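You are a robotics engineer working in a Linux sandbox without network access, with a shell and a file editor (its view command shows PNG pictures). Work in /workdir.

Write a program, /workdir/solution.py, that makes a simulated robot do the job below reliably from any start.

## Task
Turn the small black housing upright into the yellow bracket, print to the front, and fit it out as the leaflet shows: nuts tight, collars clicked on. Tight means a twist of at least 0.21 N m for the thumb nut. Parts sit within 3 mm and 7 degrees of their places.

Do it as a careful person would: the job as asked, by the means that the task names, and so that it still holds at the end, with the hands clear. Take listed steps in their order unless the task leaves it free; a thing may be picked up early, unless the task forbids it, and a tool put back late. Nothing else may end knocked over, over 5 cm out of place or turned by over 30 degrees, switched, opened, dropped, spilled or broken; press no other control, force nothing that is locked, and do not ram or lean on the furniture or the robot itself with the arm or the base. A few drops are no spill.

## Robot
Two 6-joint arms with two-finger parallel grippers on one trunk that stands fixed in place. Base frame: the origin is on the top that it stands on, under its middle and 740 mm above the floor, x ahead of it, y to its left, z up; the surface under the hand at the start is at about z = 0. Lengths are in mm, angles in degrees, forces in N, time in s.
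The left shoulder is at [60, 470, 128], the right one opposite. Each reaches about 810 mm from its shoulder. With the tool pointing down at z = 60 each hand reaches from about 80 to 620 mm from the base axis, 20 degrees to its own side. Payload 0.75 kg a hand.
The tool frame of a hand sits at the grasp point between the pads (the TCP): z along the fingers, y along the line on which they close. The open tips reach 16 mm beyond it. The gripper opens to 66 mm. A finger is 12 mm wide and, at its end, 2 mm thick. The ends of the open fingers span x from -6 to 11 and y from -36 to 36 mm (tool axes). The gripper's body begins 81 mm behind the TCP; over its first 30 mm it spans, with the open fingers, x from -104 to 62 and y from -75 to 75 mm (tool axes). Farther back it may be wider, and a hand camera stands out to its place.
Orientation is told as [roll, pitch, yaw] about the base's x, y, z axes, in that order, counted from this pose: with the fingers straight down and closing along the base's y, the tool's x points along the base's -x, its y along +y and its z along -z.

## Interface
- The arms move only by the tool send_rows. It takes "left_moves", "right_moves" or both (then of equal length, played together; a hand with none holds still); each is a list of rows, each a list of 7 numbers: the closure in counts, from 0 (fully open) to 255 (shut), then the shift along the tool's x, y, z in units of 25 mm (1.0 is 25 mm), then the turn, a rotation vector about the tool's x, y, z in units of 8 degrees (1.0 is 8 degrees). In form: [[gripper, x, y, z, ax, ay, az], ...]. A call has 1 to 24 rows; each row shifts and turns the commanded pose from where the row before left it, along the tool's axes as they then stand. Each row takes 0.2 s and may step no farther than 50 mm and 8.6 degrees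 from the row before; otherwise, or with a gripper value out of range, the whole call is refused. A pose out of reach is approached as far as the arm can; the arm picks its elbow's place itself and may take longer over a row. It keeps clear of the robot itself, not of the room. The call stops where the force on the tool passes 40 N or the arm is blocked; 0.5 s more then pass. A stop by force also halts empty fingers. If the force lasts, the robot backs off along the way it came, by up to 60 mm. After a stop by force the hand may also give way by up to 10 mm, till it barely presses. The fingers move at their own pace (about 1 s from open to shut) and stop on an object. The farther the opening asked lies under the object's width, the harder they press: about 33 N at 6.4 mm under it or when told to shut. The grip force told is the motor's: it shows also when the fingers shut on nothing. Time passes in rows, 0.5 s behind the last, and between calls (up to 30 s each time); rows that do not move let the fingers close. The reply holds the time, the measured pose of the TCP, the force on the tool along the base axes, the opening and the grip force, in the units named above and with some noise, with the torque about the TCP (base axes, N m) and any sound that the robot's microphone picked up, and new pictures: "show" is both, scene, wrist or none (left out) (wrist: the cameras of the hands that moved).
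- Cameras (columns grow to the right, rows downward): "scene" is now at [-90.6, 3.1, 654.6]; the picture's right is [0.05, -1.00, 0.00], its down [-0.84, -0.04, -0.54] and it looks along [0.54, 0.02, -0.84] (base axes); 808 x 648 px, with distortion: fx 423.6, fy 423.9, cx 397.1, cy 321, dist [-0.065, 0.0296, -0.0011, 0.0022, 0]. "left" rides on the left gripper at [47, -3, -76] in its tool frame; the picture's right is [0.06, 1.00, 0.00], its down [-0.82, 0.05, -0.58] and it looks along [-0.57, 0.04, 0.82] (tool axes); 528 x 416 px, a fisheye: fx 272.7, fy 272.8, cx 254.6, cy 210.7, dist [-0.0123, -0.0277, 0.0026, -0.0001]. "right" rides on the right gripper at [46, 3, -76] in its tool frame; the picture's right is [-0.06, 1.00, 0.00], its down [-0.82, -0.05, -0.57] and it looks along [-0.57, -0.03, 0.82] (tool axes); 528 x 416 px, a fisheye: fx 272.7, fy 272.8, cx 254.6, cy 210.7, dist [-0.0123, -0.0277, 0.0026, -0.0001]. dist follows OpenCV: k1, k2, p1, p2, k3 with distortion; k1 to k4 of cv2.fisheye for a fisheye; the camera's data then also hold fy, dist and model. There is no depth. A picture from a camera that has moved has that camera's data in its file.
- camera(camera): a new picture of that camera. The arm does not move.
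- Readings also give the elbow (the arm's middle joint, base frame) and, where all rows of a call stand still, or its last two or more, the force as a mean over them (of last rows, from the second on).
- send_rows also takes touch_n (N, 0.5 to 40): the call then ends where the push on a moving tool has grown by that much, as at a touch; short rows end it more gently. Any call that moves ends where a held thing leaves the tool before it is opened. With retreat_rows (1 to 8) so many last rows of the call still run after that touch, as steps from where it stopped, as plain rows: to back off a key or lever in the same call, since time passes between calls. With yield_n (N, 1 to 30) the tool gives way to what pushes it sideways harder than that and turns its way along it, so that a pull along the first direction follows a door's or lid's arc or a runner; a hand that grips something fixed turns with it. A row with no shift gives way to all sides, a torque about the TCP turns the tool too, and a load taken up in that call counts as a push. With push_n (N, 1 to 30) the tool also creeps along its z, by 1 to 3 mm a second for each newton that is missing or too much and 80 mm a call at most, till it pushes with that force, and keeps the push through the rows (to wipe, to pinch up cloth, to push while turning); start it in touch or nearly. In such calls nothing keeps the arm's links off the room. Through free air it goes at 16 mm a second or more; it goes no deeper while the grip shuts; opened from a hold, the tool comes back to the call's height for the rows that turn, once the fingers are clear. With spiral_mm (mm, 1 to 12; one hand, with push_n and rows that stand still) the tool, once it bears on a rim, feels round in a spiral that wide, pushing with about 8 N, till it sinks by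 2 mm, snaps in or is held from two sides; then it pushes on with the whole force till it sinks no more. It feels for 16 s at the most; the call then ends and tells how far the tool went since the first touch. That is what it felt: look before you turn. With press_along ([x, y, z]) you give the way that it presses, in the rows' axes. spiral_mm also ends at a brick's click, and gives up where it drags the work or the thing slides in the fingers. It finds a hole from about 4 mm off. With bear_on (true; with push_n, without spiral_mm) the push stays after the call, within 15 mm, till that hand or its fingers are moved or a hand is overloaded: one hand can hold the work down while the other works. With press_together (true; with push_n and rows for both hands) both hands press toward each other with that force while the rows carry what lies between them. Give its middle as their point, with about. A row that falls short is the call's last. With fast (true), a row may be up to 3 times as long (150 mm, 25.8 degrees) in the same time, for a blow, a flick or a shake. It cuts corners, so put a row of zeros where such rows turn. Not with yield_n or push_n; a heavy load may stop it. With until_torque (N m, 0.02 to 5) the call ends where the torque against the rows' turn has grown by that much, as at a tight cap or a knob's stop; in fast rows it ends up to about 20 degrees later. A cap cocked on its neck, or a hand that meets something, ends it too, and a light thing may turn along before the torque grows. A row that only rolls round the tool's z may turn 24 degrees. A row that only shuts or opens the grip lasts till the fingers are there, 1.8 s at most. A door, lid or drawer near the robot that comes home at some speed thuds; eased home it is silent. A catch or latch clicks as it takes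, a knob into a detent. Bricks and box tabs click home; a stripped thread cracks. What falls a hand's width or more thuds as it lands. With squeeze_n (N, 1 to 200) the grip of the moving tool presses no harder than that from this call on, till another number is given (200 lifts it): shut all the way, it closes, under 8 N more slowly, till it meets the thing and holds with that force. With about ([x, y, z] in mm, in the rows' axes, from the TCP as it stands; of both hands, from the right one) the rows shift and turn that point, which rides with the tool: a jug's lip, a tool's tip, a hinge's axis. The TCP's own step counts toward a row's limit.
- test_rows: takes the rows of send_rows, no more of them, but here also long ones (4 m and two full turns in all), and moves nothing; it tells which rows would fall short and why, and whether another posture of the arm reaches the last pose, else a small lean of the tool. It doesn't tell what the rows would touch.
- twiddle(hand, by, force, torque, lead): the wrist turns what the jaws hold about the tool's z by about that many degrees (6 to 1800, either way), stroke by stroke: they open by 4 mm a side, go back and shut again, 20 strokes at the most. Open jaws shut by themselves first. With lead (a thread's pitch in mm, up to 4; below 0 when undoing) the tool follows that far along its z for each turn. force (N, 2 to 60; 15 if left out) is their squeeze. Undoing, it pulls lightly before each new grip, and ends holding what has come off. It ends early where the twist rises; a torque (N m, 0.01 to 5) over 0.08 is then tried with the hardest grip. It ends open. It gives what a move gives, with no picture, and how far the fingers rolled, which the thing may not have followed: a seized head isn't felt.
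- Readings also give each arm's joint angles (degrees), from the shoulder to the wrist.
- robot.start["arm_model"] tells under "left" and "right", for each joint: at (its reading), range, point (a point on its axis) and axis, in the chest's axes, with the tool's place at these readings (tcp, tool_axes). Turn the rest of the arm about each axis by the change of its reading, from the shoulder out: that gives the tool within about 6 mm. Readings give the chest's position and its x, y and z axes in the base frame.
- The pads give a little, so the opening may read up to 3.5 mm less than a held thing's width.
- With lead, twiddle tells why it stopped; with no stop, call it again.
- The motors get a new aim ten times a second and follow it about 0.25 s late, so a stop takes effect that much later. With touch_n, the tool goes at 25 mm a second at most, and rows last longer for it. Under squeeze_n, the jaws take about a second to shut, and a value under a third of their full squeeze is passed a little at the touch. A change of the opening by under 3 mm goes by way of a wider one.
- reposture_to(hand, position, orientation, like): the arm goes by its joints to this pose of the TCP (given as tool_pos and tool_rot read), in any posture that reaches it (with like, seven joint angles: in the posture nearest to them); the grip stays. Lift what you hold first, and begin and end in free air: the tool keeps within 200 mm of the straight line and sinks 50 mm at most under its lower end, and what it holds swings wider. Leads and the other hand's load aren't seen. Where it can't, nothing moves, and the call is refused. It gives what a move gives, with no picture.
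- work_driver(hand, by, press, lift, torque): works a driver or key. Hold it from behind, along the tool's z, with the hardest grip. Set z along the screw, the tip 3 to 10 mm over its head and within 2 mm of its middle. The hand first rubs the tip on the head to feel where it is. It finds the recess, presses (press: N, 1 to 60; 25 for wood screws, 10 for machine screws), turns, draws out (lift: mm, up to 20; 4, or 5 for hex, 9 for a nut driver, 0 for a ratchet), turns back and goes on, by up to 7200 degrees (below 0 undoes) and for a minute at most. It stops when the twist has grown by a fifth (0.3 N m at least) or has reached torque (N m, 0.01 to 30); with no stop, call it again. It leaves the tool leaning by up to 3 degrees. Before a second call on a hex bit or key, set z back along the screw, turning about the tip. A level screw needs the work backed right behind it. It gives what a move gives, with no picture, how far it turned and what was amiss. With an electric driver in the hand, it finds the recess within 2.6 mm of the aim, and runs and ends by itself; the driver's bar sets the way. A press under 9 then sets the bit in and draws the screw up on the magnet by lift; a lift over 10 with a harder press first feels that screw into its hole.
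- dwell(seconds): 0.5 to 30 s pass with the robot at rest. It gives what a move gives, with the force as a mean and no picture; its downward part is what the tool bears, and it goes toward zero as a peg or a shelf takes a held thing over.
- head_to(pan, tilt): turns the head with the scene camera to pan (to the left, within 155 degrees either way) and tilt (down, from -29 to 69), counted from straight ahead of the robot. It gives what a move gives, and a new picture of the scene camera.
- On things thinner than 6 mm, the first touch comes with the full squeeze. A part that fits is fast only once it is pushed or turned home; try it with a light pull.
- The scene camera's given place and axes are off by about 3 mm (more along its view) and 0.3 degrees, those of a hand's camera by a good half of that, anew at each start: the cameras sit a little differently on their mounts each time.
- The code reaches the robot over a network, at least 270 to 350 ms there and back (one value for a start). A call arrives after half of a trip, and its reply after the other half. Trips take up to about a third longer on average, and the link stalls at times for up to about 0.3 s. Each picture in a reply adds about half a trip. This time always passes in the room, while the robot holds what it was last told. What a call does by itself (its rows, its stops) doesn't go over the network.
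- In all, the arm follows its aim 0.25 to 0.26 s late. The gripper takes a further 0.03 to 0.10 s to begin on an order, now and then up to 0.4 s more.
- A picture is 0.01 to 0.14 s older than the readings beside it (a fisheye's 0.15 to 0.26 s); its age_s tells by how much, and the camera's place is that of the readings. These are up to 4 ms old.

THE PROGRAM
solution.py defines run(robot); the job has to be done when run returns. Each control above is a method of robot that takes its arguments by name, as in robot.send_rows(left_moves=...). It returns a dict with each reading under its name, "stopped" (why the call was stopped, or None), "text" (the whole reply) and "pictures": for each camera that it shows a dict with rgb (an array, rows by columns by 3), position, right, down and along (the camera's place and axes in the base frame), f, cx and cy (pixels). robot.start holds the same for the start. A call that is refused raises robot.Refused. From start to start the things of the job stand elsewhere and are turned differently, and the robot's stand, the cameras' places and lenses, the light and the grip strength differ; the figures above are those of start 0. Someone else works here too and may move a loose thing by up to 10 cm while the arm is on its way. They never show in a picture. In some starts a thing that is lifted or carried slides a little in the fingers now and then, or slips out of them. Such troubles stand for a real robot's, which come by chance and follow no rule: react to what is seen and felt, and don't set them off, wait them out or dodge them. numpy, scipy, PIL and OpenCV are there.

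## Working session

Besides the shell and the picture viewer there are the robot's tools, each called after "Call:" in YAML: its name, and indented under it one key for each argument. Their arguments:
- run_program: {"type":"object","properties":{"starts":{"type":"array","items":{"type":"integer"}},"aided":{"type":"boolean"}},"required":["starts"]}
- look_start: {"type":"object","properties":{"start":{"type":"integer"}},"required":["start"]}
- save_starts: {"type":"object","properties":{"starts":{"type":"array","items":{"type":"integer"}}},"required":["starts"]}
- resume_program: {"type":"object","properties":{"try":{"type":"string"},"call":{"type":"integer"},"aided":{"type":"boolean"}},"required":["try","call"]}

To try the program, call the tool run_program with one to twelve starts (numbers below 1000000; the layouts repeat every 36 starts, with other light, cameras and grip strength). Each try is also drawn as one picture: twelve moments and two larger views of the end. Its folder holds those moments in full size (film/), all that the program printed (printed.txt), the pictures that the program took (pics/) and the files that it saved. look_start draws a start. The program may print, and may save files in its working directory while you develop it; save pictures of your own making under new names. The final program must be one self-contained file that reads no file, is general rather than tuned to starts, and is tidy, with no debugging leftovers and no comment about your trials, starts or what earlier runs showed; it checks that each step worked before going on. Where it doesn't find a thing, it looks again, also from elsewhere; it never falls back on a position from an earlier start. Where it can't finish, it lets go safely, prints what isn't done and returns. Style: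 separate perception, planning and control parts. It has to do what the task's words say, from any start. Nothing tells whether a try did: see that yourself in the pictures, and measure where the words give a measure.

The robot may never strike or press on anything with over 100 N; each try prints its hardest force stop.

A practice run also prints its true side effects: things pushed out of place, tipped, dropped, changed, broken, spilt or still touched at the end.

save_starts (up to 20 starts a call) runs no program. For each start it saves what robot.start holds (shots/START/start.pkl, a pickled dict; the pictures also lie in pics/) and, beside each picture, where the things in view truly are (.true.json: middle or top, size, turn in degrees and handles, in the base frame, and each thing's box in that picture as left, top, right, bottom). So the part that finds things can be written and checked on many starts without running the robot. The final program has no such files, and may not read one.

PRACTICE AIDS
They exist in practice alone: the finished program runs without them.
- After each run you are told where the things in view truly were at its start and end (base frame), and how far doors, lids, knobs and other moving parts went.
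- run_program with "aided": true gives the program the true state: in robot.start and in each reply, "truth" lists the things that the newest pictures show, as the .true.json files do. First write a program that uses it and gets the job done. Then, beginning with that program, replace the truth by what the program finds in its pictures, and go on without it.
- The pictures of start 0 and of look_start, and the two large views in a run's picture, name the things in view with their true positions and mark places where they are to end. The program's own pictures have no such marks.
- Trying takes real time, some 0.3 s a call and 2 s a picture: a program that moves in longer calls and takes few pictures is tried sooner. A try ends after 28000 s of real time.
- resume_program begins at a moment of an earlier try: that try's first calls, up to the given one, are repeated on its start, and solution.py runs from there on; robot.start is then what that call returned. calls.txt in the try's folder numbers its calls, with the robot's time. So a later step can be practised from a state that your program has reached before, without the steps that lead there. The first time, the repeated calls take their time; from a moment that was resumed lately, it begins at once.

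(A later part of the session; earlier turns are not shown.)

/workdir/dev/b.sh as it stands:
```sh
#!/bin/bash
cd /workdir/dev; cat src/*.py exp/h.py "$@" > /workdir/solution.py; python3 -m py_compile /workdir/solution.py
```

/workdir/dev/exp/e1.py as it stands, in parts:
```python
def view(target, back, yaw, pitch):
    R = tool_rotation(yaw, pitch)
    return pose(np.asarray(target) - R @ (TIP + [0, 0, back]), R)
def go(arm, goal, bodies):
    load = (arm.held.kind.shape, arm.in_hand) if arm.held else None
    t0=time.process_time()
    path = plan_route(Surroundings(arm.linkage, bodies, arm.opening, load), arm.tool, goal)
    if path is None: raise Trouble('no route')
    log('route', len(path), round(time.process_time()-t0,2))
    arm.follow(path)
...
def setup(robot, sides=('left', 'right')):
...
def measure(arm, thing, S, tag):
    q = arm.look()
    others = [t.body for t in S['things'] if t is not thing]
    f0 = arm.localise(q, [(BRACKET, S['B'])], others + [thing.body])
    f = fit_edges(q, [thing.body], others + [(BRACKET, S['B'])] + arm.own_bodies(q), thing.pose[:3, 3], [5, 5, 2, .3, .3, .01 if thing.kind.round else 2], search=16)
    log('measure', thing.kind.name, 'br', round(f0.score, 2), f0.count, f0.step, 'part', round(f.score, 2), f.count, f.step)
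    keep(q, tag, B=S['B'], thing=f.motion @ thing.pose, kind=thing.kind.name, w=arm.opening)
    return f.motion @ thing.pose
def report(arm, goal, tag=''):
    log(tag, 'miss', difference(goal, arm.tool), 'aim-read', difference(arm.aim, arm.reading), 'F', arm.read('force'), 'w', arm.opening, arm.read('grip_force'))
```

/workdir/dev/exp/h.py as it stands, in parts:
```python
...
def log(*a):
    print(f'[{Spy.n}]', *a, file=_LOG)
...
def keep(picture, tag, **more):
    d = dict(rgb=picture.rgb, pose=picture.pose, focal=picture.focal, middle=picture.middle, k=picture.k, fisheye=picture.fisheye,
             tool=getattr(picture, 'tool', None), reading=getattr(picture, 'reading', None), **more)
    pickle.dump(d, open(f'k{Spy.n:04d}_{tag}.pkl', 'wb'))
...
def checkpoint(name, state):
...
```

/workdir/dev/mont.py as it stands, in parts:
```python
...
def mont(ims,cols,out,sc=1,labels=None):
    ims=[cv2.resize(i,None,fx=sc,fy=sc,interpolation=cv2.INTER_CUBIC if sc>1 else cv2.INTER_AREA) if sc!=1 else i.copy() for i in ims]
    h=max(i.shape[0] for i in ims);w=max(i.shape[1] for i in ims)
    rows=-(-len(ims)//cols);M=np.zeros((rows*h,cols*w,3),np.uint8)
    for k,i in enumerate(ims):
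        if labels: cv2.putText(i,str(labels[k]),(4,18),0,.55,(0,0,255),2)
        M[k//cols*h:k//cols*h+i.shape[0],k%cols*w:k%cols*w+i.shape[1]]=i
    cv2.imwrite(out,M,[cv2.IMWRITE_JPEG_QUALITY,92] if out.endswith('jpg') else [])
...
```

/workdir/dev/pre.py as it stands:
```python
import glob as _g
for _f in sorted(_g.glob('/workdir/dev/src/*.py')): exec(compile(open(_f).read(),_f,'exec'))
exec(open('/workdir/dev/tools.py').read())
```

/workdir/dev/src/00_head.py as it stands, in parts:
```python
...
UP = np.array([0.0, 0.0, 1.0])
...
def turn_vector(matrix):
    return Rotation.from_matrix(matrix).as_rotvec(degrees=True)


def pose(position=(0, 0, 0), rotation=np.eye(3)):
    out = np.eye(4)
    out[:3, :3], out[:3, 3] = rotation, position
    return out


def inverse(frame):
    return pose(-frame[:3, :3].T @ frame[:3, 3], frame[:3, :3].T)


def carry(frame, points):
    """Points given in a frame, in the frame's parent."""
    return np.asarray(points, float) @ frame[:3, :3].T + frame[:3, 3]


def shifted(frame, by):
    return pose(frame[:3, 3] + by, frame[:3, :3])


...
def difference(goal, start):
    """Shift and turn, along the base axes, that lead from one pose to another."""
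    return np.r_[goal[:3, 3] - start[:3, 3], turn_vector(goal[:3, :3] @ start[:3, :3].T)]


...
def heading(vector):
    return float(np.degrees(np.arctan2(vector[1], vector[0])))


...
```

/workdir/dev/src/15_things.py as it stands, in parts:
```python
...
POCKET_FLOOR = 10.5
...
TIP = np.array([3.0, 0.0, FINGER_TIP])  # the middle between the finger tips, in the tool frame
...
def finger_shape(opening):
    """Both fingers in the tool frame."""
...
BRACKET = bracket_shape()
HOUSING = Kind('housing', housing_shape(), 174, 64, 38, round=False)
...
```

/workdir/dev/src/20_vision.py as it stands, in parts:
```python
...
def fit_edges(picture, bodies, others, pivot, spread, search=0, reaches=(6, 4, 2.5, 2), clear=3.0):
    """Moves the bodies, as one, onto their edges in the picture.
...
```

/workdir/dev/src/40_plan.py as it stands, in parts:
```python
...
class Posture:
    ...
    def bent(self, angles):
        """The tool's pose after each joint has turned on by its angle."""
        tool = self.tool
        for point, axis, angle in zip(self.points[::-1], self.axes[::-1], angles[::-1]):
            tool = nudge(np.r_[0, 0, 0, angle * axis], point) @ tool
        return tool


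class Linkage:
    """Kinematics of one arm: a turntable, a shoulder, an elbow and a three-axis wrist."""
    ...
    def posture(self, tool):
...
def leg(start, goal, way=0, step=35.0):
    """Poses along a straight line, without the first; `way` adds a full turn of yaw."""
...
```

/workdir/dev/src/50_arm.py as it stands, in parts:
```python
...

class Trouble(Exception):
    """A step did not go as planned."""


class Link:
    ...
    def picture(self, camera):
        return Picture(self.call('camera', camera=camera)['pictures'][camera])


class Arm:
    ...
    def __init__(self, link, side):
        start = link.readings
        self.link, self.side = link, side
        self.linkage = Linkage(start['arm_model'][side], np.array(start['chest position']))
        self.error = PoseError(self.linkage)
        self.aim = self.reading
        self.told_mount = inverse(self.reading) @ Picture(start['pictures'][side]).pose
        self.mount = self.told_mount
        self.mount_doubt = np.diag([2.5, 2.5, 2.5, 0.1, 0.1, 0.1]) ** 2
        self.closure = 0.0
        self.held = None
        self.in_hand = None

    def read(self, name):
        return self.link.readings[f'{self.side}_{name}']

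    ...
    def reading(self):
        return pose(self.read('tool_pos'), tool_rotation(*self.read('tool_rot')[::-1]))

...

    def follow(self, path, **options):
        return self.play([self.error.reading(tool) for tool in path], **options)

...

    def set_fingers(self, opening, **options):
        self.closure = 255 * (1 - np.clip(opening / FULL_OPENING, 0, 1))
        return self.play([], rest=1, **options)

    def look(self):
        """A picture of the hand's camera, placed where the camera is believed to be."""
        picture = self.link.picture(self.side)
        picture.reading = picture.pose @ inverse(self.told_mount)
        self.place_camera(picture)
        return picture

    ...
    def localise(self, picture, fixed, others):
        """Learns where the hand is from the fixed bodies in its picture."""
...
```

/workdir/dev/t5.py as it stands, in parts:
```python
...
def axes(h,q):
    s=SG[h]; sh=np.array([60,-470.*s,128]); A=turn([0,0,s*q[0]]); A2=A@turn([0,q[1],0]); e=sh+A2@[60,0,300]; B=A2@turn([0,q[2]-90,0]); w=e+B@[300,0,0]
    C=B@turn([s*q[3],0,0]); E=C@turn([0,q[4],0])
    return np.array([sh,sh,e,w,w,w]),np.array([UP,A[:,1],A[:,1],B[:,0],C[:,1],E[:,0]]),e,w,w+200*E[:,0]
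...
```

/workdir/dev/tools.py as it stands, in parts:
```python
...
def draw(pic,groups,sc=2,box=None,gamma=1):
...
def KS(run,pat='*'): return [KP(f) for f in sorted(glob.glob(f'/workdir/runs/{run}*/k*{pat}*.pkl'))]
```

```bash
cd /workdir/dev; cat > t7.py <<'E'
exec(open('pre.py').read())
from scipy.optimize import least_squares
def load(st):
    s=pickle.load(open(f'/workdir/shots/{st}/start.pkl','rb'))
    L={h:Linkage(s['arm_model'][h],np.array(s['chest position'])) for h in('left','right')}
    A=pickle.load(open(f'/workdir/runs/008_start{st}/calls.pkl','rb'))['aims']
    segs=[];cur=None
    for a in A[2:]:
        if len(a['aims'])>4:
            cur=[a]; segs.append(cur)
        else: cur.append(a)
    out=[]
    for seg in segs:
        if len(seg)<10: continue
        l=L[seg[0]['side']]; J=lambda P:l.posture(P).joints
        T=[seg[0]['t']-.5];Q=[J(seg[0]['aim'])]
        for a in seg[1:]:
            rows=a['aims']+[a['aim']]*a['rest']; t0=a['t']-.5-.2*len(rows)
            T.append(t0);Q.append(Q[-1])
            for i,r in enumerate(rows): T.append(t0+.2*(i+1));Q.append(J(r))
        ts=np.arange(seg[0]['t'],seg[-1]['t']+.05,.05)
        cmd=np.stack([np.interp(ts-.25,T,np.array(Q)[:,j]) for j in range(6)],1)
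        obs=np.array([J(a['reading']) for a in seg]); idx=[int(round((a['t']-ts[0])/.05)) for a in seg]
        tau=[]
        for a in seg:
            P=l.posture(a['reading']); tau.append(np.cross(P.axes,a['reading'][:3,3]-P.points)@np.array(a['F'])/1000+P.axes@np.array(a['T']))
        out.append(dict(cmd=cmd,obs=obs,idx=np.array(idx),tau=np.array(tau),q=obs[0],ts=ts))
    return out
def sim(cmd,obs,idx,mean,delta,creep,tau):
    q=obs[0].copy(); pred=[]
    for k in range(1,len(idx)):
        q=obs[k-1].copy()
        for i in range(idx[k-1],idx[k]):
            x=cmd[i]-q-mean; c=np.clip(x,-delta,delta); q=q+.05*creep*c+(x-c)*(1-np.exp(-.05/tau))
        pred.append(q)
    return np.array(pred)
for st in (0,2,5,8,11,13):
    for d in load(st):
        lag=d['cmd'][d['idx']]-d['obs']
        def res(x): return np.r_[(sim(d['cmd'],d['obs'],d['idx'],x[:6],x[6:12],x[12:18],np.exp(x[18:]))-d['obs'][1:]).ravel(),(x[18:]-np.log(.15))*.03]
        r=least_squares(res,np.r_[lag.mean(0),lag.std(0),[.15]*6,np.log([.15]*6)],max_nfev=15); x=r.x
        reg=[np.polyfit(d['tau'][:,j],lag[:,j],1) for j in range(6)]
        rr=[np.std(lag[:,j]-np.polyval(reg[j],d['tau'][:,j])) for j in range(6)]
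        print(st,'mean',x[:6],'del',x[6:12],'creep',x[12:18],'tau',np.exp(x[18:]),'rms',r.fun[:-6].reshape(-1,6).std(0))
        print('     slope',np.array(reg)[:,0],'icpt',np.array(reg)[:,1],'res',np.array(rr))
E
time python3 t7.py
```

```text
0 mean [ 0.1  -0.12 -0.2  -0.24  0.06  0.13] del [0.08 0.84 0.35 0.14 0.13 0.24] creep [-0.21 -0.01  0.13 -0.33 -0.06 -0.06] tau [0.14 0.13 0.15 0.07 0.04 0.08] rms [0.1  0.09 0.11 0.16 0.14 0.19]
     slope [-0.28 -0.44 -0.37 -0.13 -0.02 -1.52] icpt [ 0.08 -0.03 -0.19 -0.26  0.05  0.08] res [0.12 0.61 0.19 0.22 0.18 0.23]
0 mean [-0.34  0.25 -0.27  0.81 -0.05 -0.76] del [-0.02  0.43  0.27  0.05  0.14 -0.08] creep [-0.57 -0.53  0.19 -2.59  0.21 -0.75] tau [0.06 0.17 0.12 0.04 0.13 0.02] rms [0.27 0.14 0.1  0.27 0.18 0.43]
     slope [ 0.61 -1.04 -0.16 -1.39 -0.37 -4.42] icpt [-0.39  0.2  -0.18  0.68 -0.09 -0.82] res [0.25 0.39 0.17 0.22 0.21 0.43]
0 mean [-0.38  0.08 -0.17  0.48  0.02 -0.52] del [0.22 0.86 0.62 0.17 0.29 0.16] creep [ 0.    0.02  0.39  0.01  1.44 -0.1 ] tau [0.07 0.08 0.04 0.11 0.04 0.09] rms [0.09 0.07 0.13 0.12 0.16 0.13]
     slope [-0.   -0.54 -0.37 -0.27 -0.21  0.02] icpt [-0.24 -0.04 -0.21  0.48 -0.02 -0.45] res [0.14 0.57 0.24 0.19 0.22 0.19]
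2 mean [ 0.27 -0.99  0.05 -0.79 -0.18  0.37] del [0.08 1.03 0.45 0.23 0.15 0.15] creep [ 2.37 -0.    0.09 -0.06 -0.28 -1.13] tau [0.17 0.03 0.01 0.08 0.2  0.15] rms [0.18 0.12 0.18 0.1  0.14 0.2 ]
     slope [-0.3  -0.99 -0.37 -0.69  0.08 -1.32] icpt [ 0.28 -0.65 -0.01 -0.72 -0.14  0.3 ] res [0.18 0.56 0.27 0.2  0.24 0.27]
2 mean [ 0.35 -0.14  0.05 -0.69  0.3   0.49] del [-0.02  0.53  0.45  0.2   0.16 -0.01] creep [ 0.3   0.16  0.22 -3.08  0.07  1.77] tau [0.19 0.2  0.1  0.01 0.04 0.02] rms [0.23 0.22 0.09 0.29 0.19 0.41]
     slope [ 0.47 -0.82 -0.39 -0.09  0.01  3.41] icpt [ 0.28 -0.13  0.01 -0.67  0.33  0.47] res [0.22 0.42 0.21 0.35 0.22 0.4 ]
2 mean [-0.25 -0.12 -0.3   0.63 -0.01 -0.33] del [0.15 1.07 0.6  0.09 0.35 0.12] creep [-0.04  0.04  0.2  -0.01  0.95 -1.08] tau [0.05 0.11 0.1  0.07 0.01 0.03] rms [0.11 0.18 0.11 0.1  0.13 0.14]
     slope [-0.17 -0.98 -0.15  0.37  0.11 -2.11] icpt [-0.24 -0.25 -0.2   0.63 -0.03 -0.39] res [0.17 0.53 0.18 0.13 0.19 0.23]
5 mean [ 0.17 -0.04 -0.17 -0.28  0.01  0.21] del [0.13 0.91 0.37 0.05 0.18 0.25] creep [-0.3   0.04 -0.   -0.29 -1.03  0.35] tau [0.17 0.11 0.05 0.15 0.07 0.13] rms [0.08 0.12 0.21 0.11 0.14 0.16]
     slope [-0.27 -1.12 -0.32 -0.03 -0.12  2.44] icpt [ 0.15 -0.04 -0.18 -0.27 -0.04  0.14] res [0.15 0.51 0.25 0.15 0.23 0.23]
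5 mean [-0.2   0.42 -0.36  0.71 -0.12 -0.47] del [-0.08  0.56  0.41  0.11  0.32 -0.09] creep [-1.06 -0.04  0.04 -0.62  0.02  2.09] tau [0.01 0.05 0.08 0.07 0.08 0.01] rms [0.45 0.17 0.13 0.22 0.25 0.46]
     slope [ 0.01 -1.37 -0.35 -0.39 -0.27  0.68] icpt [-0.26  0.36 -0.23  0.65 -0.11 -0.49] res [0.46 0.5  0.2  0.28 0.3  0.54]
5 mean [-0.04 -0.09 -0.01  0.33 -0.23 -0.21] del [0.11 0.91 0.45 0.14 0.19 0.17] creep [-0.    0.02  0.14 -0.01  0.06 -0.26] tau [0.1  0.16 0.19 0.13 0.06 0.15] rms [0.14 0.16 0.26 0.09 0.19 0.13]
     slope [-0.14 -0.55 -0.28  0.27 -0.22 -3.01] icpt [-0.02 -0.1  -0.04  0.34 -0.21 -0.18] res [0.17 0.68 0.27 0.13 0.2  0.21]
8 mean [ 0.22  0.02 -0.15 -0.34  0.04  0.38] del [0.16 0.99 0.51 0.38 0.34 0.23] creep [-0.03  0.04  0.53  0.68  0.12  0.03] tau [0.11 0.11 0.11 0.01 0.05 0.14] rms [0.09 0.08 0.1  0.08 0.14 0.13]
     slope [-0.2  -0.64 -0.16  0.04 -0.4  -1.61] icpt [ 0.17 -0.16 -0.14 -0.27 -0.11  0.27] res [0.16 0.37 0.2  0.15 0.19 0.17]
8 mean [-0.59  0.38 -0.38  0.81 -0.26 -0.92] del [ 0.14  0.6   0.32 -0.    0.21  0.25] creep [-0.46 -0.14  0.15 -0.36  0.13 -0.  ] tau [0.06 0.09 0.18 0.22 0.28 0.02] rms [0.21 0.13 0.1  0.27 0.15 0.37]
     slope [-0.08 -1.27 -0.38 -0.51 -0.37 -0.78] icpt [-0.52  0.48 -0.29  0.77 -0.24 -0.86] res [0.27 0.46 0.16 0.28 0.22 0.42]
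8 mean [-0.21 -0.02 -0.21  0.29  0.04 -0.25] del [0.11 1.02 0.4  0.08 0.18 0.2 ] creep [ 0.55  0.06  0.   -0.56 -0.05 -0.02] tau [0.09 0.12 0.25 0.15 0.06 0.1 ] rms [0.06 0.12 0.15 0.12 0.12 0.09]
     slope [-0.09 -1.25 -0.52 -0.27 -0.14 -1.49] icpt [-0.18  0.06 -0.19  0.25  0.05 -0.22] res [0.11 0.43 0.23 0.16 0.28 0.2 ]
11 mean [ 0.19  0.21 -0.28 -0.24  0.18  0.28] del [0.09 0.79 0.43 0.22 0.28 0.17] creep [-0.34  0.04  0.16  0.13  0.59 -0.06] tau [0.16 0.14 0.08 0.06 0.11 0.11] rms [0.1  0.12 0.2  0.1  0.16 0.16]
     slope [ 0.02 -0.75 -0.21 -0.54  0.13  0.98] icpt [ 0.17  0.24 -0.29 -0.2   0.14  0.28] res [0.15 0.39 0.26 0.18 0.24 0.21]
11 mean [-1.16  0.46 -0.59  1.32 -0.38 -1.76] del [0.35 0.67 0.5  0.15 0.39 0.4 ] creep [-0.32  0.11  0.05 -0.22 -0.51 -0.54] tau [0.08 0.11 0.09 0.11 0.01 0.05] rms [0.34 0.19 0.14 0.16 0.35 0.29]
     slope [-0.76 -0.79 -0.4  -0.21  0.24  1.89] icpt [-0.82  0.35 -0.56  1.21 -0.32 -1.48] res [0.36 0.57 0.23 0.26 0.41 0.44]
11 mean [-0.1  -0.12 -0.14  0.39  0.09 -0.18] del [0.18 0.83 0.55 0.27 0.24 0.22] creep [ 0.    0.05  0.18  0.1  -0.17 -0.59] tau [0.08 0.16 0.16 0.09 0.1  0.05] rms [0.1  0.1  0.14 0.11 0.13 0.13]
     slope [-0.28 -0.64 -0.2  -0.55 -0.48  3.23] icpt [-0.08 -0.14 -0.18  0.31  0.03 -0.15] res [0.13 0.3  0.27 0.16 0.24 0.19]
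13 mean [ 0.25  0.1  -0.13 -0.31 -0.05  0.37] del [0.1  0.91 0.4  0.12 0.3  0.37] creep [ 0.25  0.02 -0.01 -2.38  0.8  -0.01] tau [0.28 0.16 0.07 0.15 0.05 0.09] rms [0.15 0.11 0.14 0.19 0.16 0.2 ]
     slope [-0.39 -0.72 -0.34  0.05 -0.28 -3.08] icpt [ 0.2  -0.08 -0.19 -0.28 -0.1   0.29] res [0.15 0.43 0.2  0.22 0.18 0.29]
13 mean [-0.88  0.26 -0.18  1.1  -0.64 -1.61] del [ 0.1   0.62  0.41  0.36 -0.06  0.49] creep [-0.36  0.06  0.09  0.   -0.17 -1.74] tau [0.12 0.04 0.06 0.11 0.19 0.08] rms [0.3  0.21 0.12 0.24 0.31 0.35]
     slope [-0.51 -0.16 -0.39 -0.74 -0.06  0.29] icpt [-0.79  0.19 -0.2   0.84 -0.7  -1.08] res [0.29 0.52 0.2  0.26 0.31 0.37]
13 mean [-0.08 -0.3   0.02  0.26 -0.09 -0.15] del [0.15 1.04 0.32 0.11 0.17 0.2 ] creep [-0.03  0.08  0.12 -0.13  0.18  0.01] tau [0.06 0.08 0.21 0.12 0.1  0.13] rms [0.1  0.09 0.09 0.12 0.12 0.2 ]
     slope [ 0.06 -0.94 -0.43 -0.55 -0.39  0.12] icpt [-0.07 -0.21 -0.04  0.26 -0.11 -0.13] res [0.14 0.32 0.19 0.16 0.16 0.27]
real	1m54.184s
user	1m40.086s
sys	0m0.420s
```

```bash
cd /workdir/dev; python3 - <<'E'
exec(open('pre.py').read())
st=0
s=pickle.load(open(f'/workdir/shots/{st}/start.pkl','rb'))
L={h:Linkage(s['arm_model'][h],np.array(s['chest position'])) for h in('left','right')}
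D=pickle.load(open(f'/workdir/runs/008_start{st}/calls.pkl','rb'))
for c in D['calls'][3:16]: print(c[3]['right_tool_pos'],c[3]['right_tool_rot'],c[3]['right_joint angles'],c[3]['right_force'],c[3]['right_torque'],c[3]['right_elbow'])
for a in D['aims'][30:46]:
    l=L[a['side']]; q=np.array(a['q'])[[0,1,3,4,5,6]]*[-1,1,1,-1,1,-1]
    P=l.posture(a['reading']); tau=np.cross(P.axes,a['reading'][:3,3]-P.points)@np.array(a['F'])/1000+P.axes@np.array(a['T'])
    print(q,P.joints-q,'lag',l.posture(a['aim']).joints-q,'tau',tau)
E
```

```text
[301.2, -470.8, 248.7] [0.8, 0.6, -0.1] [-0.9, -21.8, 0.0, 108.0, 0.8, 94.4, -0.8] [2.4, 0.3, 0.2] [-0.02, -0.06, 0.01] [3.1, -466.5, 427.4]
[301.0, -470.8, 248.7] [0.8, 0.6, -0.1] [-0.9, -21.8, 0.0, 108.0, 0.8, 94.5, -0.8] [2.7, -0.7, 1.7] [-0.01, 0.02, -0.01] [3.1, -466.5, 427.4]
[300.5, -470.9, 248.9] [0.8, 0.5, -0.1] [-0.9, -22.0, 0.0, 108.1, 0.8, 94.4, -0.8] [2.7, -0.4, 1.3] [0.0, 0.06, -0.02] [3.2, -468.6, 427.1]
[300.3, -470.9, 248.8] [0.8, 0.5, -0.1] [-0.9, -22.0, 0.0, 108.1, 0.8, 94.4, -0.8] [2.6, -0.3, 1.3] [-0.02, 0.09, 0.0] [3.2, -468.6, 427.1]
[300.1, -470.9, 248.6] [0.8, 0.5, -0.1] [-0.9, -22.0, 0.0, 108.2, 0.8, 94.4, -0.8] [2.5, -0.1, 0.9] [-0.04, 0.07, -0.02] [1.2, -468.8, 427.2]
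[300.0, -471.0, 248.7] [0.8, 0.5, -0.1] [-0.9, -22.0, 0.0, 108.2, 0.8, 94.3, -0.8] [2.6, 0.3, 1.9] [-0.01, 0.06, 0.0] [1.2, -468.8, 427.2]
[300.0, -471.1, 248.6] [0.8, 0.5, -0.1] [-0.9, -22.1, 0.0, 108.3, 0.8, 94.3, -0.8] [1.5, 0.1, 0.4] [-0.02, 0.07, 0.0] [1.2, -468.8, 427.2]
[299.8, -471.1, 248.6] [0.8, 0.5, -0.1] [-0.9, -22.1, 0.0, 108.3, 0.8, 94.3, -0.8] [1.6, 0.7, 0.9] [0.01, 0.05, 0.01] [2.2, -466.3, 428.2]
[299.7, -471.1, 248.6] [0.8, 0.5, -0.1] [-0.9, -22.1, 0.0, 108.3, 0.8, 94.3, -0.8] [2.0, -0.1, 0.9] [-0.01, 0.05, -0.03] [2.2, -466.3, 428.2]
[299.6, -471.1, 248.6] [0.8, 0.5, -0.2] [-0.9, -22.1, 0.0, 108.4, 0.8, 94.3, -0.8] [1.4, -0.4, 1.0] [-0.03, 0.05, -0.01] [2.2, -466.3, 428.2]
[299.6, -471.1, 248.6] [0.8, 0.4, -0.2] [-0.9, -22.2, 0.0, 108.4, 0.8, 94.3, -0.8] [2.2, -0.3, 0.7] [0.01, 0.06, -0.02] [2.2, -466.3, 428.2]
[299.5, -471.1, 248.6] [0.8, 0.4, -0.2] [-0.9, -22.2, 0.0, 108.4, 0.8, 94.3, -0.8] [1.5, -0.3, 0.6] [-0.01, 0.05, -0.02] [2.2, -466.3, 428.2]
[299.5, -471.0, 248.7] [0.9, 0.4, -0.2] [-0.9, -22.2, 0.0, 108.4, 0.8, 94.3, -0.8] [0.7, 0.7, -0.6] [0.01, 0.02, 0.01] [2.2, -466.3, 428.2]
[-16.7 -33.7 146.  -30.9  52.1  69.6] [ 0.11  0.   -0.05 -0.11  0.11  0.17] lag [ 0.25  0.83  0.31  0.17 -0.2   0.08] tau [ 0.08 -0.41 -0.65 -0.09 -0.05 -0.01]
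[-16.6 -34.5 146.3 -31.7  51.8  70.6] [-0.02 -0.04 -0.02 -0.07 -0.02 -0.02] lag [-0.05  0.2  -0.43  0.74  0.33 -0.7 ] tau [ 0.23  0.1  -0.01  0.17 -0.14  0.02]
[-16.5 -34.6 146.2 -32.4  51.5  71.2] [ 0.16  0.03  0.02 -0.13 -0.01  0.2 ] lag [-0.1  -0.31 -0.04  0.59  0.2  -0.47] tau [ 0.33  0.27 -0.27  0.08 -0.47 -0.01]
[-16.2 -35.3 146.2 -33.6  51.4  72. ] [ 0.08 -0.04  0.   -0.09  0.12 -0.  ] lag [-0.36  0.13 -0.13  0.98 -0.08 -0.87] tau [-0.11 -0.17 -0.57 -0.18 -0.23  0.01]
[-16.6 -36.5 147.5 -33.6  51.9  71.2] [ 0.05  0.03 -0.   -0.07  0.01 -0.07] lag [-0.26 -0.24 -0.04  0.86  0.34 -0.83] tau [ 0.48  0.03 -0.87  0.   -0.76  0.01]
[-16.6 -36.5 147.5 -33.6  52.   71.1] [-0.   -0.07  0.09 -0.06 -0.12 -0.03] lag [-0.26 -0.24 -0.04  0.86  0.24 -0.73] tau [ 0.22 -0.04 -0.75 -0.15 -0.55 -0.03]
[-17.2 -36.4 149.  -32.8  52.8  70.1] [ 0.12 -0.01  0.11 -0.18 -0.02  0.21] lag [ 0.06  0.96  0.    0.64  0.15 -0.6 ] tau [ 0.13 -0.3  -0.38 -0.04 -0.02 -0.03]
[-17.3 -36.8 148.5 -33.8  52.6  71.1] [ 0.11 -0.05  0.08 -0.06  0.02  0.  ] lag [ 0.08  0.13 -0.03  0.59  0.12 -0.66] tau [ 0.54 -0.17 -1.37 -0.13 -0.82 -0.04]
[-16.8 -38.2 148.7 -33.7  52.6  71.8] [ 0.11  0.02 -0.01 -0.04  0.02  0.11] lag [-0.02 -0.4   0.22  0.53 -0.34 -0.44] tau [ 0.09  0.02 -0.74 -0.11 -0.41  0.02]
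[-16.5 -39.6 148.4 -34.5  52.6  72.6] [ 0.02 -0.    0.06  0.   -0.01 -0.12] lag [-0.08  0.66  0.1   0.45 -0.1  -0.36] tau [ 0.19 -0.14 -0.3   0.01 -0.15 -0.02]
[-16.5 -39.6 148.5 -34.4  52.6  72.5] [ 0.03 -0.05  0.06 -0.12 -0.05  0.03] lag [-0.08  0.66  0.    0.35 -0.1  -0.26] tau [ 0.02  0.01 -0.06 -0.09 -0.04 -0.05]
[-15.9 -40.7 148.  -34.3  53.5  73.9] [ 0.02 -0.04 -0.03  0.03  0.07 -0.11] lag [-0.53  0.65 -0.15  0.25 -0.22 -0.66] tau [0.05 0.01 0.31 0.17 0.08 0.03]
[-14.9 -40.7 149.3 -34.3  53.2  74.2] [-0.11 -0.09 -0.03  0.07  0.05 -0.18] lag [-0.76 -0.14 -0.18  0.75 -0.12 -1.12] tau [ 0.13  0.14 -0.54 -0.09 -0.36  0.  ]
[-14.3 -40.7 149.7 -34.9  53.4  75.9] [-0.01 -0.03 -0.03  0.03  0.05 -0.07] lag [-0.43  0.3  -0.16  0.98  0.27 -1.19] tau [-0.04 -0.21 -0.47 -0.14 -0.15  0.02]
[-13.6 -42.  149.7 -35.9  53.1  77.2] [ 0.09  0.04 -0.03 -0.17  0.11  0.17] lag [-0.75  0.8  -0.14  1.07  0.2  -1.5 ] tau [-0.25 -0.57 -0.79 -0.32  0.01  0.  ]
[-13.6 -41.8 149.7 -35.9  53.2  77.2] [ 0.17 -0.08  0.1  -0.19  0.1   0.19] lag [-0.75  0.6  -0.14  1.07  0.1  -1.5 ] tau [-0.07 -0.35 -0.44 -0.19 -0.02 -0.03]
```

```bash
cd /workdir/dev; python3 - <<'E'
s=open('src/50_arm.py').read()
a=s.index("    def follow(self"); b=s.index("    def set_fingers")
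s=s[:a]+'''    def follow(self, path, free=True, **options):
        """Moves along true poses, leading each joint by as much as its friction holds it back.

        In free air the hand's miss is taken for an error of the aim, and the next move makes up for it.
        """
        aims, joints = [], self.linkage.posture(self.reading if free else self.wanted).joints
        for tool in path:
            self.wanted = self.error.reading(tool)
            posture = self.linkage.posture(self.wanted)
            play = JOINT_PLAY + [0, 0.0015 * np.hypot(*(posture.points[3] - posture.points[0])[:2]), 0, 0, 0, 0]
            self.lead = np.clip(self.lead + play * (posture.joints - joints) / 0.1, -play, play)
            aims.append(posture.bent(self.lead))
            joints = posture.joints
        reply = self.play(aims, **options)
        if free:
            self.anchor()
        return reply

    def anchor(self):
        self.wanted = self.reading
        self.aim = self.linkage.posture(self.wanted).bent(self.lead)

    def relax(self, rest=0):
        """Aims at where the hand is, so that it neither creeps nor presses."""
        self.lead = np.zeros(6)
        self.wanted = self.reading
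        return self.play([self.wanted], rest)

    def settle(self, goal, within=0.6, height=1.0, tries=6):
        """Corrects the aim until the hand has come to the goal."""
        for attempt in itertools.count():
            miss = difference(goal, self.tool)
            if np.hypot(*miss[:2]) < within and abs(miss[2]) < height and np.linalg.norm(miss[3:]) < 2 * within:
                return True
            if attempt == tries:
                return False
            self.follow([goal])

'''+s[b:]
s=s.replace("        self.aim = self.reading\n        self.told","        self.aim = self.wanted = self.reading\n        self.lead = np.zeros(6)\n        self.told")
s=s.replace("                self.aim = self.reading\n                break","                self.lead = np.zeros(6)\n                self.anchor()\n                break")
s=s.replace("class Trouble(","JOINT_PLAY = np.array([0.11, 0.24, 0.36, 0.14, 0.18, 0.16])  # a little under what friction holds the joints back by\n\n\nclass Trouble(")
open('src/50_arm.py','w').write(s)
E
cat >> exp/e1.py <<'E'
def settle(a, g, tag='', within=.6, height=1.0):
    for i in range(7):
        m = difference(g, a.tool); log(tag, 'settle', i, m)
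        if a.settle(g, within, height, 0): return
        a.follow([g])
def truth(S, robot, name):
    keep(S['link'].picture('scene'), 'scene'); log([(t['name'], t['centre'], t['yaw'], t['tilt']) for t in robot.truth if name in t['name']])
def world(S, *without):
    return S['fixed'] + [t.body for t in S['things'] if t not in without]
def inhand(a, S, tag, spread=(2, .5, 2, 1, 3, 1), fixed=None):
    q = a.look(); T = a.held
    others = [t.body for t in S['things'] if t is not T]
    fixed = fixed or [(BRACKET, S['B'])]
    f0 = a.localise(q, fixed, [o for o in others if not any(o[1] is f[1] for f in fixed)])
    R = q.tool[:3, :3]; C = np.kron(np.eye(2), R) @ np.diag(np.square(spread)) @ np.kron(np.eye(2), R).T
    f = fit_edges(q, [(T.kind.shape, q.tool @ a.in_hand)], others + [(BRACKET, S['B']), (finger_shape(a.opening), q.tool)], carry(q.tool, TIP), C, search=8)
    if f.score > .35: a.in_hand = inverse(q.tool) @ f.motion @ q.tool @ a.in_hand
    log(tag, 'br', round(f0.score, 2), f0.count, f0.step, 'inhand', round(f.score, 2), f.count, (f.step.reshape(2, 3) @ R).ravel(), 'now at', (q.tool @ a.in_hand)[:3, 3], turn_vector((q.tool @ a.in_hand)[:3, :3]))
    keep(q, tag, B=S['B'], thing=q.tool @ a.in_hand, kind=T.kind.name, w=a.opening)
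def pick(a, S, T, grasp, opening=66, back=45, squeeze=200):
    a.set_fingers(opening)
    go(a, shifted(T.pose @ grasp, back * UP), world(S)); a.relax()
    T.pose = measure(a, T, S, 'pre')
    g = T.pose @ grasp
    a.follow(leg(a.tool, shifted(g, 12 * UP), step=20)); log('near', difference(shifted(g, 12 * UP), a.tool))
    a.follow([shifted(g, 3 * UP)]); log('near', difference(shifted(g, 3 * UP), a.tool))
    settle(a, g); a.relax()
    a.set_fingers(0, squeeze_n=squeeze); report(a, g, 'closed')
    a.held = T; a.in_hand = inverse(a.tool) @ T.pose
    a.follow(leg(a.tool, shifted(g, 25 * UP), step=12)); a.relax(); inhand(a, S, 'lifted')
def release(a, opening, up=50):
    a.held.pose = a.tool @ a.in_hand; a.held = None
    a.set_fingers(opening); a.anchor()
    a.follow(leg(a.tool, shifted(a.tool, up * UP), step=15))
E
cat > exp/x3.py <<'E'
def experiment(robot):
    S = setup(robot); checkpoint('cal', S)
    a = S['arms']['left']; H = [t for t in S['things'] if t.kind is HOUSING][0]
    yaw = heading(H.pose[:3, 2])
    go(a, view(carry(H.pose, [0, 10, 90]), 110, yaw, 0), world(S)); a.relax()
    H.pose = measure(a, H, S, 'h1')
    pick(a, S, H, inverse(H.pose) @ view(carry(H.pose, [0, 30.5, 128]), 0, yaw, 40))
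    checkpoint('picked', S)
    spot = pose([330, 300, 0])
    go(a, shifted(spot, 25 * UP) @ inverse(a.in_hand), world(S, H)); a.relax(); inhand(a, S, 'turned')
    truth(S, robot, 'hous')
    g = spot @ inverse(a.in_hand)
    a.follow([shifted(g, 10 * UP)]); settle(a, shifted(g, 6 * UP), within=1, height=2)
    for z in (2, -2, -6):
        a.follow([shifted(g, z * UP)], free=False); report(a, g, f'z{z}')
    a.relax(); report(a, g, 'relaxed'); inhand(a, S, 'down')
    H.pose = a.tool @ a.in_hand; a.held = None
    a.set_fingers(66); report(a, g, 'opened'); a.anchor()
    a.follow(leg(a.tool, a.tool @ pose([0, 0, -60]), step=15))
    truth(S, robot, 'hous'); H.pose = spot
    checkpoint('stood', S)
    go(a, view(carry(H.pose, [0, 10, 110]), 110, 0, -35), world(S)); a.relax()
    H.pose = measure(a, H, S, 'h1')
    pick(a, S, H, view([0, 30.5, 128], 0, 0, -10), back=60)
    goal = shifted(S['B'], POCKET_FLOOR * UP)
    go(a, shifted(goal, 62 * UP) @ inverse(a.in_hand), world(S, H)); a.relax(); inhand(a, S, 'over')
    g = goal @ inverse(a.in_hand)
    settle(a, shifted(g, 52 * UP), height=2); a.relax(); inhand(a, S, 'over2')
    checkpoint('over', S)
    g = goal @ inverse(a.in_hand)
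    settle(a, shifted(g, 46 * UP), height=2)
    for z in (38, 30, 20, 10, 2, -6):
        a.follow([shifted(g, z * UP)], free=False); report(a, g, f'z{z}')
    a.relax(); inhand(a, S, 'in')
    release(a, 60, 60); truth(S, robot, 'hous')
    checkpoint('housing', S)
E
./b.sh exp/e1.py exp/x3.py
```

```text
(no output)
```

Call:
run_program:
  starts: [0]
  aided: true

```text
start 0: the program ran to its end; ended at 145 s after 96 calls; force stops 0; side effects: none; picture: runs/009_start0/film.png
truly, at the start (base frame, mm): small black housing middle [348.0, 332.0, 19.0], turned -86.0 degrees; green spring middle [472.0, 182.0, 23.0], turned 52.0 degrees; white slider middle [194.0, 165.0, 7.0], turned -53.0 degrees; toe clamp middle [397.0, 63.0, 6.0], turned 110.0 degrees; grey hose spout middle [182.0, -120.0, 25.0], turned -46.0 degrees; toe clamp middle [527.0, -281.0, 6.0], turned 19.0 degrees; grey hose spout middle [464.0, 91.0, 25.0], turned 99.0 degrees; thumb nut middle [181.0, -223.0, 8.0], turned 100.0 degrees; orange collar middle [346.0, -143.0, 10.0], turned -87.0 degrees; thumb nut middle [270.0, -254.0, 8.0], turned 48.0 degrees; orange collar middle [297.0, -338.0, 10.0], turned -133.0 degrees; leaflet middle [611.0, 41.0, 133.0], turned -89.0 degrees
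truly, at the end (base frame, mm): small black housing middle [305.0, 50.0, 99.0], turned -90.0 degrees; green spring middle [472.0, 182.0, 23.0], turned 52.0 degrees; white slider middle [194.0, 165.0, 7.0], turned -53.0 degrees; toe clamp middle [397.0, 63.0, 6.0], turned 110.0 degrees; grey hose spout middle [182.0, -120.0, 25.0], turned -46.0 degrees; toe clamp middle [527.0, -281.0, 6.0], turned 19.0 degrees; grey hose spout middle [464.0, 91.0, 25.0], turned 99.0 degrees; thumb nut middle [181.0, -223.0, 8.0], turned 100.0 degrees; orange collar middle [346.0, -143.0, 10.0], turned -87.0 degrees; thumb nut middle [270.0, -254.0, 8.0], turned 48.0 degrees; orange collar middle [297.0, -338.0, 10.0], turned -133.0 degrees; leaflet middle [611.0, 41.0, 133.0], turned -89.0 degrees
```

```bash
cd /workdir/runs/009_start0; sed -n '/CHECKPOINT cal/,$p' log.txt
```

```text
[25] CHECKPOINT cal
[25] route 5 0.03
[28] measure housing br 1.0 60 [-1.5  1.4 -0.3  0.  -0.2 -0. ] part 0.88 343 [-2.  -1.3 -2.9 -0.  -0.1 -0.2]
[29] route 6 0.04
[32] measure housing br 0.96 54 [ 1.3  0.3  0.6 -0.3 -0.7 -0.2] part 0.75 289 [-0.9 -0.4  0.9  0.2 -0.2  0. ]
[33] near [-0.  -0.2 -1.1 -0.2 -0.3  0.1]
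[34] near [-0.1  0.3  0.3 -0.  -0.   0.1]
[34]  settle 0 [-0.1  0.3 -2.7 -0.  -0.   0.1]
[35]  settle 1 [ 0.3  0.3 -0.8 -0.  -0.   0.1]
[37]     send_rows {'squeeze_n': 200} 
[37] closed miss [ 0.4  0.5  0.3  0.1 -0.1  0.1] aim-read [ 0.1  0.2  1.1  0.1 -0.1 -0.1] F [-1.2, -0.6, 0.3] w 41.0 33.1
[40] lifted br 1.0 11 [-0.3  0.2 -0.3  0.  -0.  -0.1] inhand 0.64 178 [ 0.8 -1.1 -0.8 -1.  -0.2 -0.3] now at [259.4 324.5  37.6] [-2.  89.5  4. ]
[40] CHECKPOINT picked
[40] route 17 0.15
[43] turned br 0.0 0 [0. 0. 0. 0. 0. 0.] inhand 0.76 173 [ 0.8 -0.1 -0.5 -0.4 -0.2 -0.4] now at [326.9 303.5  29.4] [ 0.2 -0.7  0.4]
[44] [('small black housing', [330.0, 305.0, 120.0], -90.0, 0)]
[45]  settle 0 [-0.1 -0.5 -5.3 -0.1 -0.1  0.1]
[46]  settle 1 [-0.6  0.6  0.4 -0.1 -0.1 -0.2]
[47] z2 miss [-0.   1.3 -1.8  0.1 -0.   0.5] aim-read [-1.   1.8 -4.2  0.6  0.5  0.3] F [-1.5, -0.2, -0.5] w 41.0 32.7
[48] z-2 miss [ 0.8  0.6  2.4  0.1 -0.   0.5] aim-read [-0.2  1.1 -4.   0.7  0.5  0.4] F [-1.1, -0.8, -0.6] w 41.0 32.9
[49] z-6 miss [-1.1  1.4  3.4  0.1  0.5  0.6] aim-read [-2.1  1.9 -7.   0.6  1.   0.4] F [-1.9, -0.1, 3.7] w 41.0 32.8
[50] relaxed miss [-1.8  1.6  3.3  0.1  0.8  1. ] aim-read [-0.8  0.2 -0.1  0.   0.3  0.4] F [-0.9, 0.2, -2.1] w 41.0 33.2
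[51] down br 0.0 0 [0. 0. 0. 0. 0. 0.] inhand 0.79 176 [ 0.2  0.1 -0.1 -0.4  0.1 -0.2] now at [331.9 298.9  -2.9] [-0.  -0.6 -0.5]
[52] opened miss [-2.3  1.9  3.1  0.1  0.9  1.1] aim-read [-1.3  0.4 -0.3  0.   0.4  0.5] F [0.0, -0.9, -0.6] w 66.2 0.1
[54] [('small black housing', [336.0, 300.0, 87.0], -92.0, 0)]
[54] CHECKPOINT stood
[54] route 3 0.02
[57] measure housing br 0.93 101 [ 1.  -1.2 -0.8  0.3  0.  -0.3] part 0.8 357 [ 5.1 -0.6 -2.6 -0.  -0.4 -1.6]
[58] route 4 0.03
[61] measure housing br 0.99 130 [-0.9  0.7  0.5 -0.  -0.1  0.1] part 0.67 328 [-1.1 -1.  -0.9  0.   0.   0.2]
[62] near [-1.7 -1.   0.3 -0.3 -0.2  0. ]
[63] near [ 0.2 -0.3  0.5 -0.   0.1  0.2]
[63]  settle 0 [ 0.2 -0.3 -2.5 -0.   0.1  0.2]
[64]  settle 1 [ 0.8  0.8  0.2  0.2  0.  -0.1]
[65]  settle 2 [ 0.3  0.1  1.1  0.1 -0.2 -0.2]
[66]  settle 3 [-0.5  0.4 -1.8 -0.  -0.2  0.1]
[67]  settle 4 [-0.2 -0.2  0.6 -0.2  0.1  0.1]
[69]     send_rows {'squeeze_n': 200} 
[69] closed miss [-0.5 -0.   0.9 -0.2  0.3  0. ] aim-read [-0.2  0.2  0.3  0.   0.2 -0.1] F [1.0, -0.1, -0.4] w 41.7 32.8
[72] lifted br 1.0 71 [-0.1  0.1  0.3  0.  -0.1 -0.1] inhand 0.64 257 [-0.7 -0.6 -0.7 -0.1  0.4  0.3] now at [330.7 298.8  20.3] [ 0.2  0.6 -1.3]
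[72] route 13 0.2
[75] over br 0.99 263 [ 0.   0.3 -0.1 -0.   0.1  0.1] inhand 0.59 262 [ 0.4 -0.2 -0.5 -0.4  0.   0.6] now at [302.9  51.4  76. ] [ 0.8 -0.8 -0.8]
[75]  settle 0 [  1.1   0.6 -13.4  -0.8   0.8   0.7]
[76]  settle 1 [ 0.1  1.3 -1.6  0.1 -0.  -0.3]
[77]  settle 2 [-0.4  0.2  4.9 -0.1 -0.2 -0.4]
[78]  settle 3 [-0.8 -0.7  1.9 -0.4 -0.1  0.1]
[79]  settle 4 [-0.7 -0.4  0.5 -0.3 -0.   0.2]
[80]  settle 5 [0.2 1.5 1.  0.1 0.2 0.3]
[81]  settle 6 [ 1.2  0.3  1.4 -0.1 -0.1  0.1]
[84] over2 br 1.0 275 [ 0.   0.3 -0.2 -0.   0.1  0. ] inhand 0.58 260 [-0.   0.   0.   0.  -0.1  0.1] now at [303.4  50.3  63. ] [-0.1 -0.1 -0. ]
[84] CHECKPOINT over
[84]  settle 0 [-0.8  0.  -6.2  0.1  0.2 -0. ]
[85]  settle 1 [-0.1  0.4 -1.9  0.2  0.   0.1]
[86] z38 miss [ -0.3   0.6 -39.3   0.2   0.3  -0.4] aim-read [ -0.4   0.2 -10.4   1.1   0.8  -0.3] F [0.8, -1.4, -1.3] w 41.7 33.0
[87] z30 miss [  0.1   1.2 -32.3   0.3   0.4  -0.1] aim-read [  0.    1.  -11.4   1.3   0.9  -0. ] F [-1.0, -1.2, -0.3] w 41.7 32.6
[88] z20 miss [  0.3   0.8 -22.    0.3   0.4   0.1] aim-read [  0.4   0.9 -11.    1.3   0.8   0.1] F [-0.2, -0.6, -0.6] w 41.7 32.9
[89] z10 miss [  0.5   0.3 -13.5   0.4   0.4   0.1] aim-read [  0.4   0.6 -12.5   1.4   0.8   0.2] F [-0.4, -0.4, -0.6] w 41.7 33.3
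[90] z2 miss [ 0.4  0.7 -5.7  0.5  0.4  0.2] aim-read [  0.2   1.1 -12.8   1.5   0.8   0.2] F [-0.9, 0.8, 0.0] w 41.7 33.7
[91] z-6 miss [-0.1  0.4  0.3  0.4  0.6  0.3] aim-read [ -0.4   1.  -14.7   1.4   1.    0.4] F [-1.0, 0.8, 11.0] w 41.7 32.9
[93] in br 0.89 277 [-0.3  0.3 -0.   0.   0.   0. ] inhand 0.57 215 [ 1.  -0.1 -0.9 -0.4 -0.2 -0.5] now at [303.9  48.9  11.4] [-0.2 -0.9  0.2]
[96] [('small black housing', [305.0, 50.0, 99.0], -90.0, 0)]
[96] CHECKPOINT housing
```

```bash
cd /workdir/dev; python3 - <<'E'
exec(open('pre.py').read())
ims=[]
for p in KS('009_start0'):
    if 'scene' in p.name or 'cal' in p.name: continue
    H=(HOUSING.shape,p.thing); Bk=(BRACKET,p.B); F=(finger_shape(p.w),p.tool)
    im=draw(p,[([H],[Bk,F]),([Bk],[H,F])],sc=1.2,gamma=.65); cv2.putText(im,p.name,(4,18),0,.55,(0,0,255),2); ims.append(im)
print(len(ims))
mont([ims[i] for i in (1,2,4,5,6,7,8,10,len(ims)-1)],3,'v.jpg')
E
```

```text
11
```

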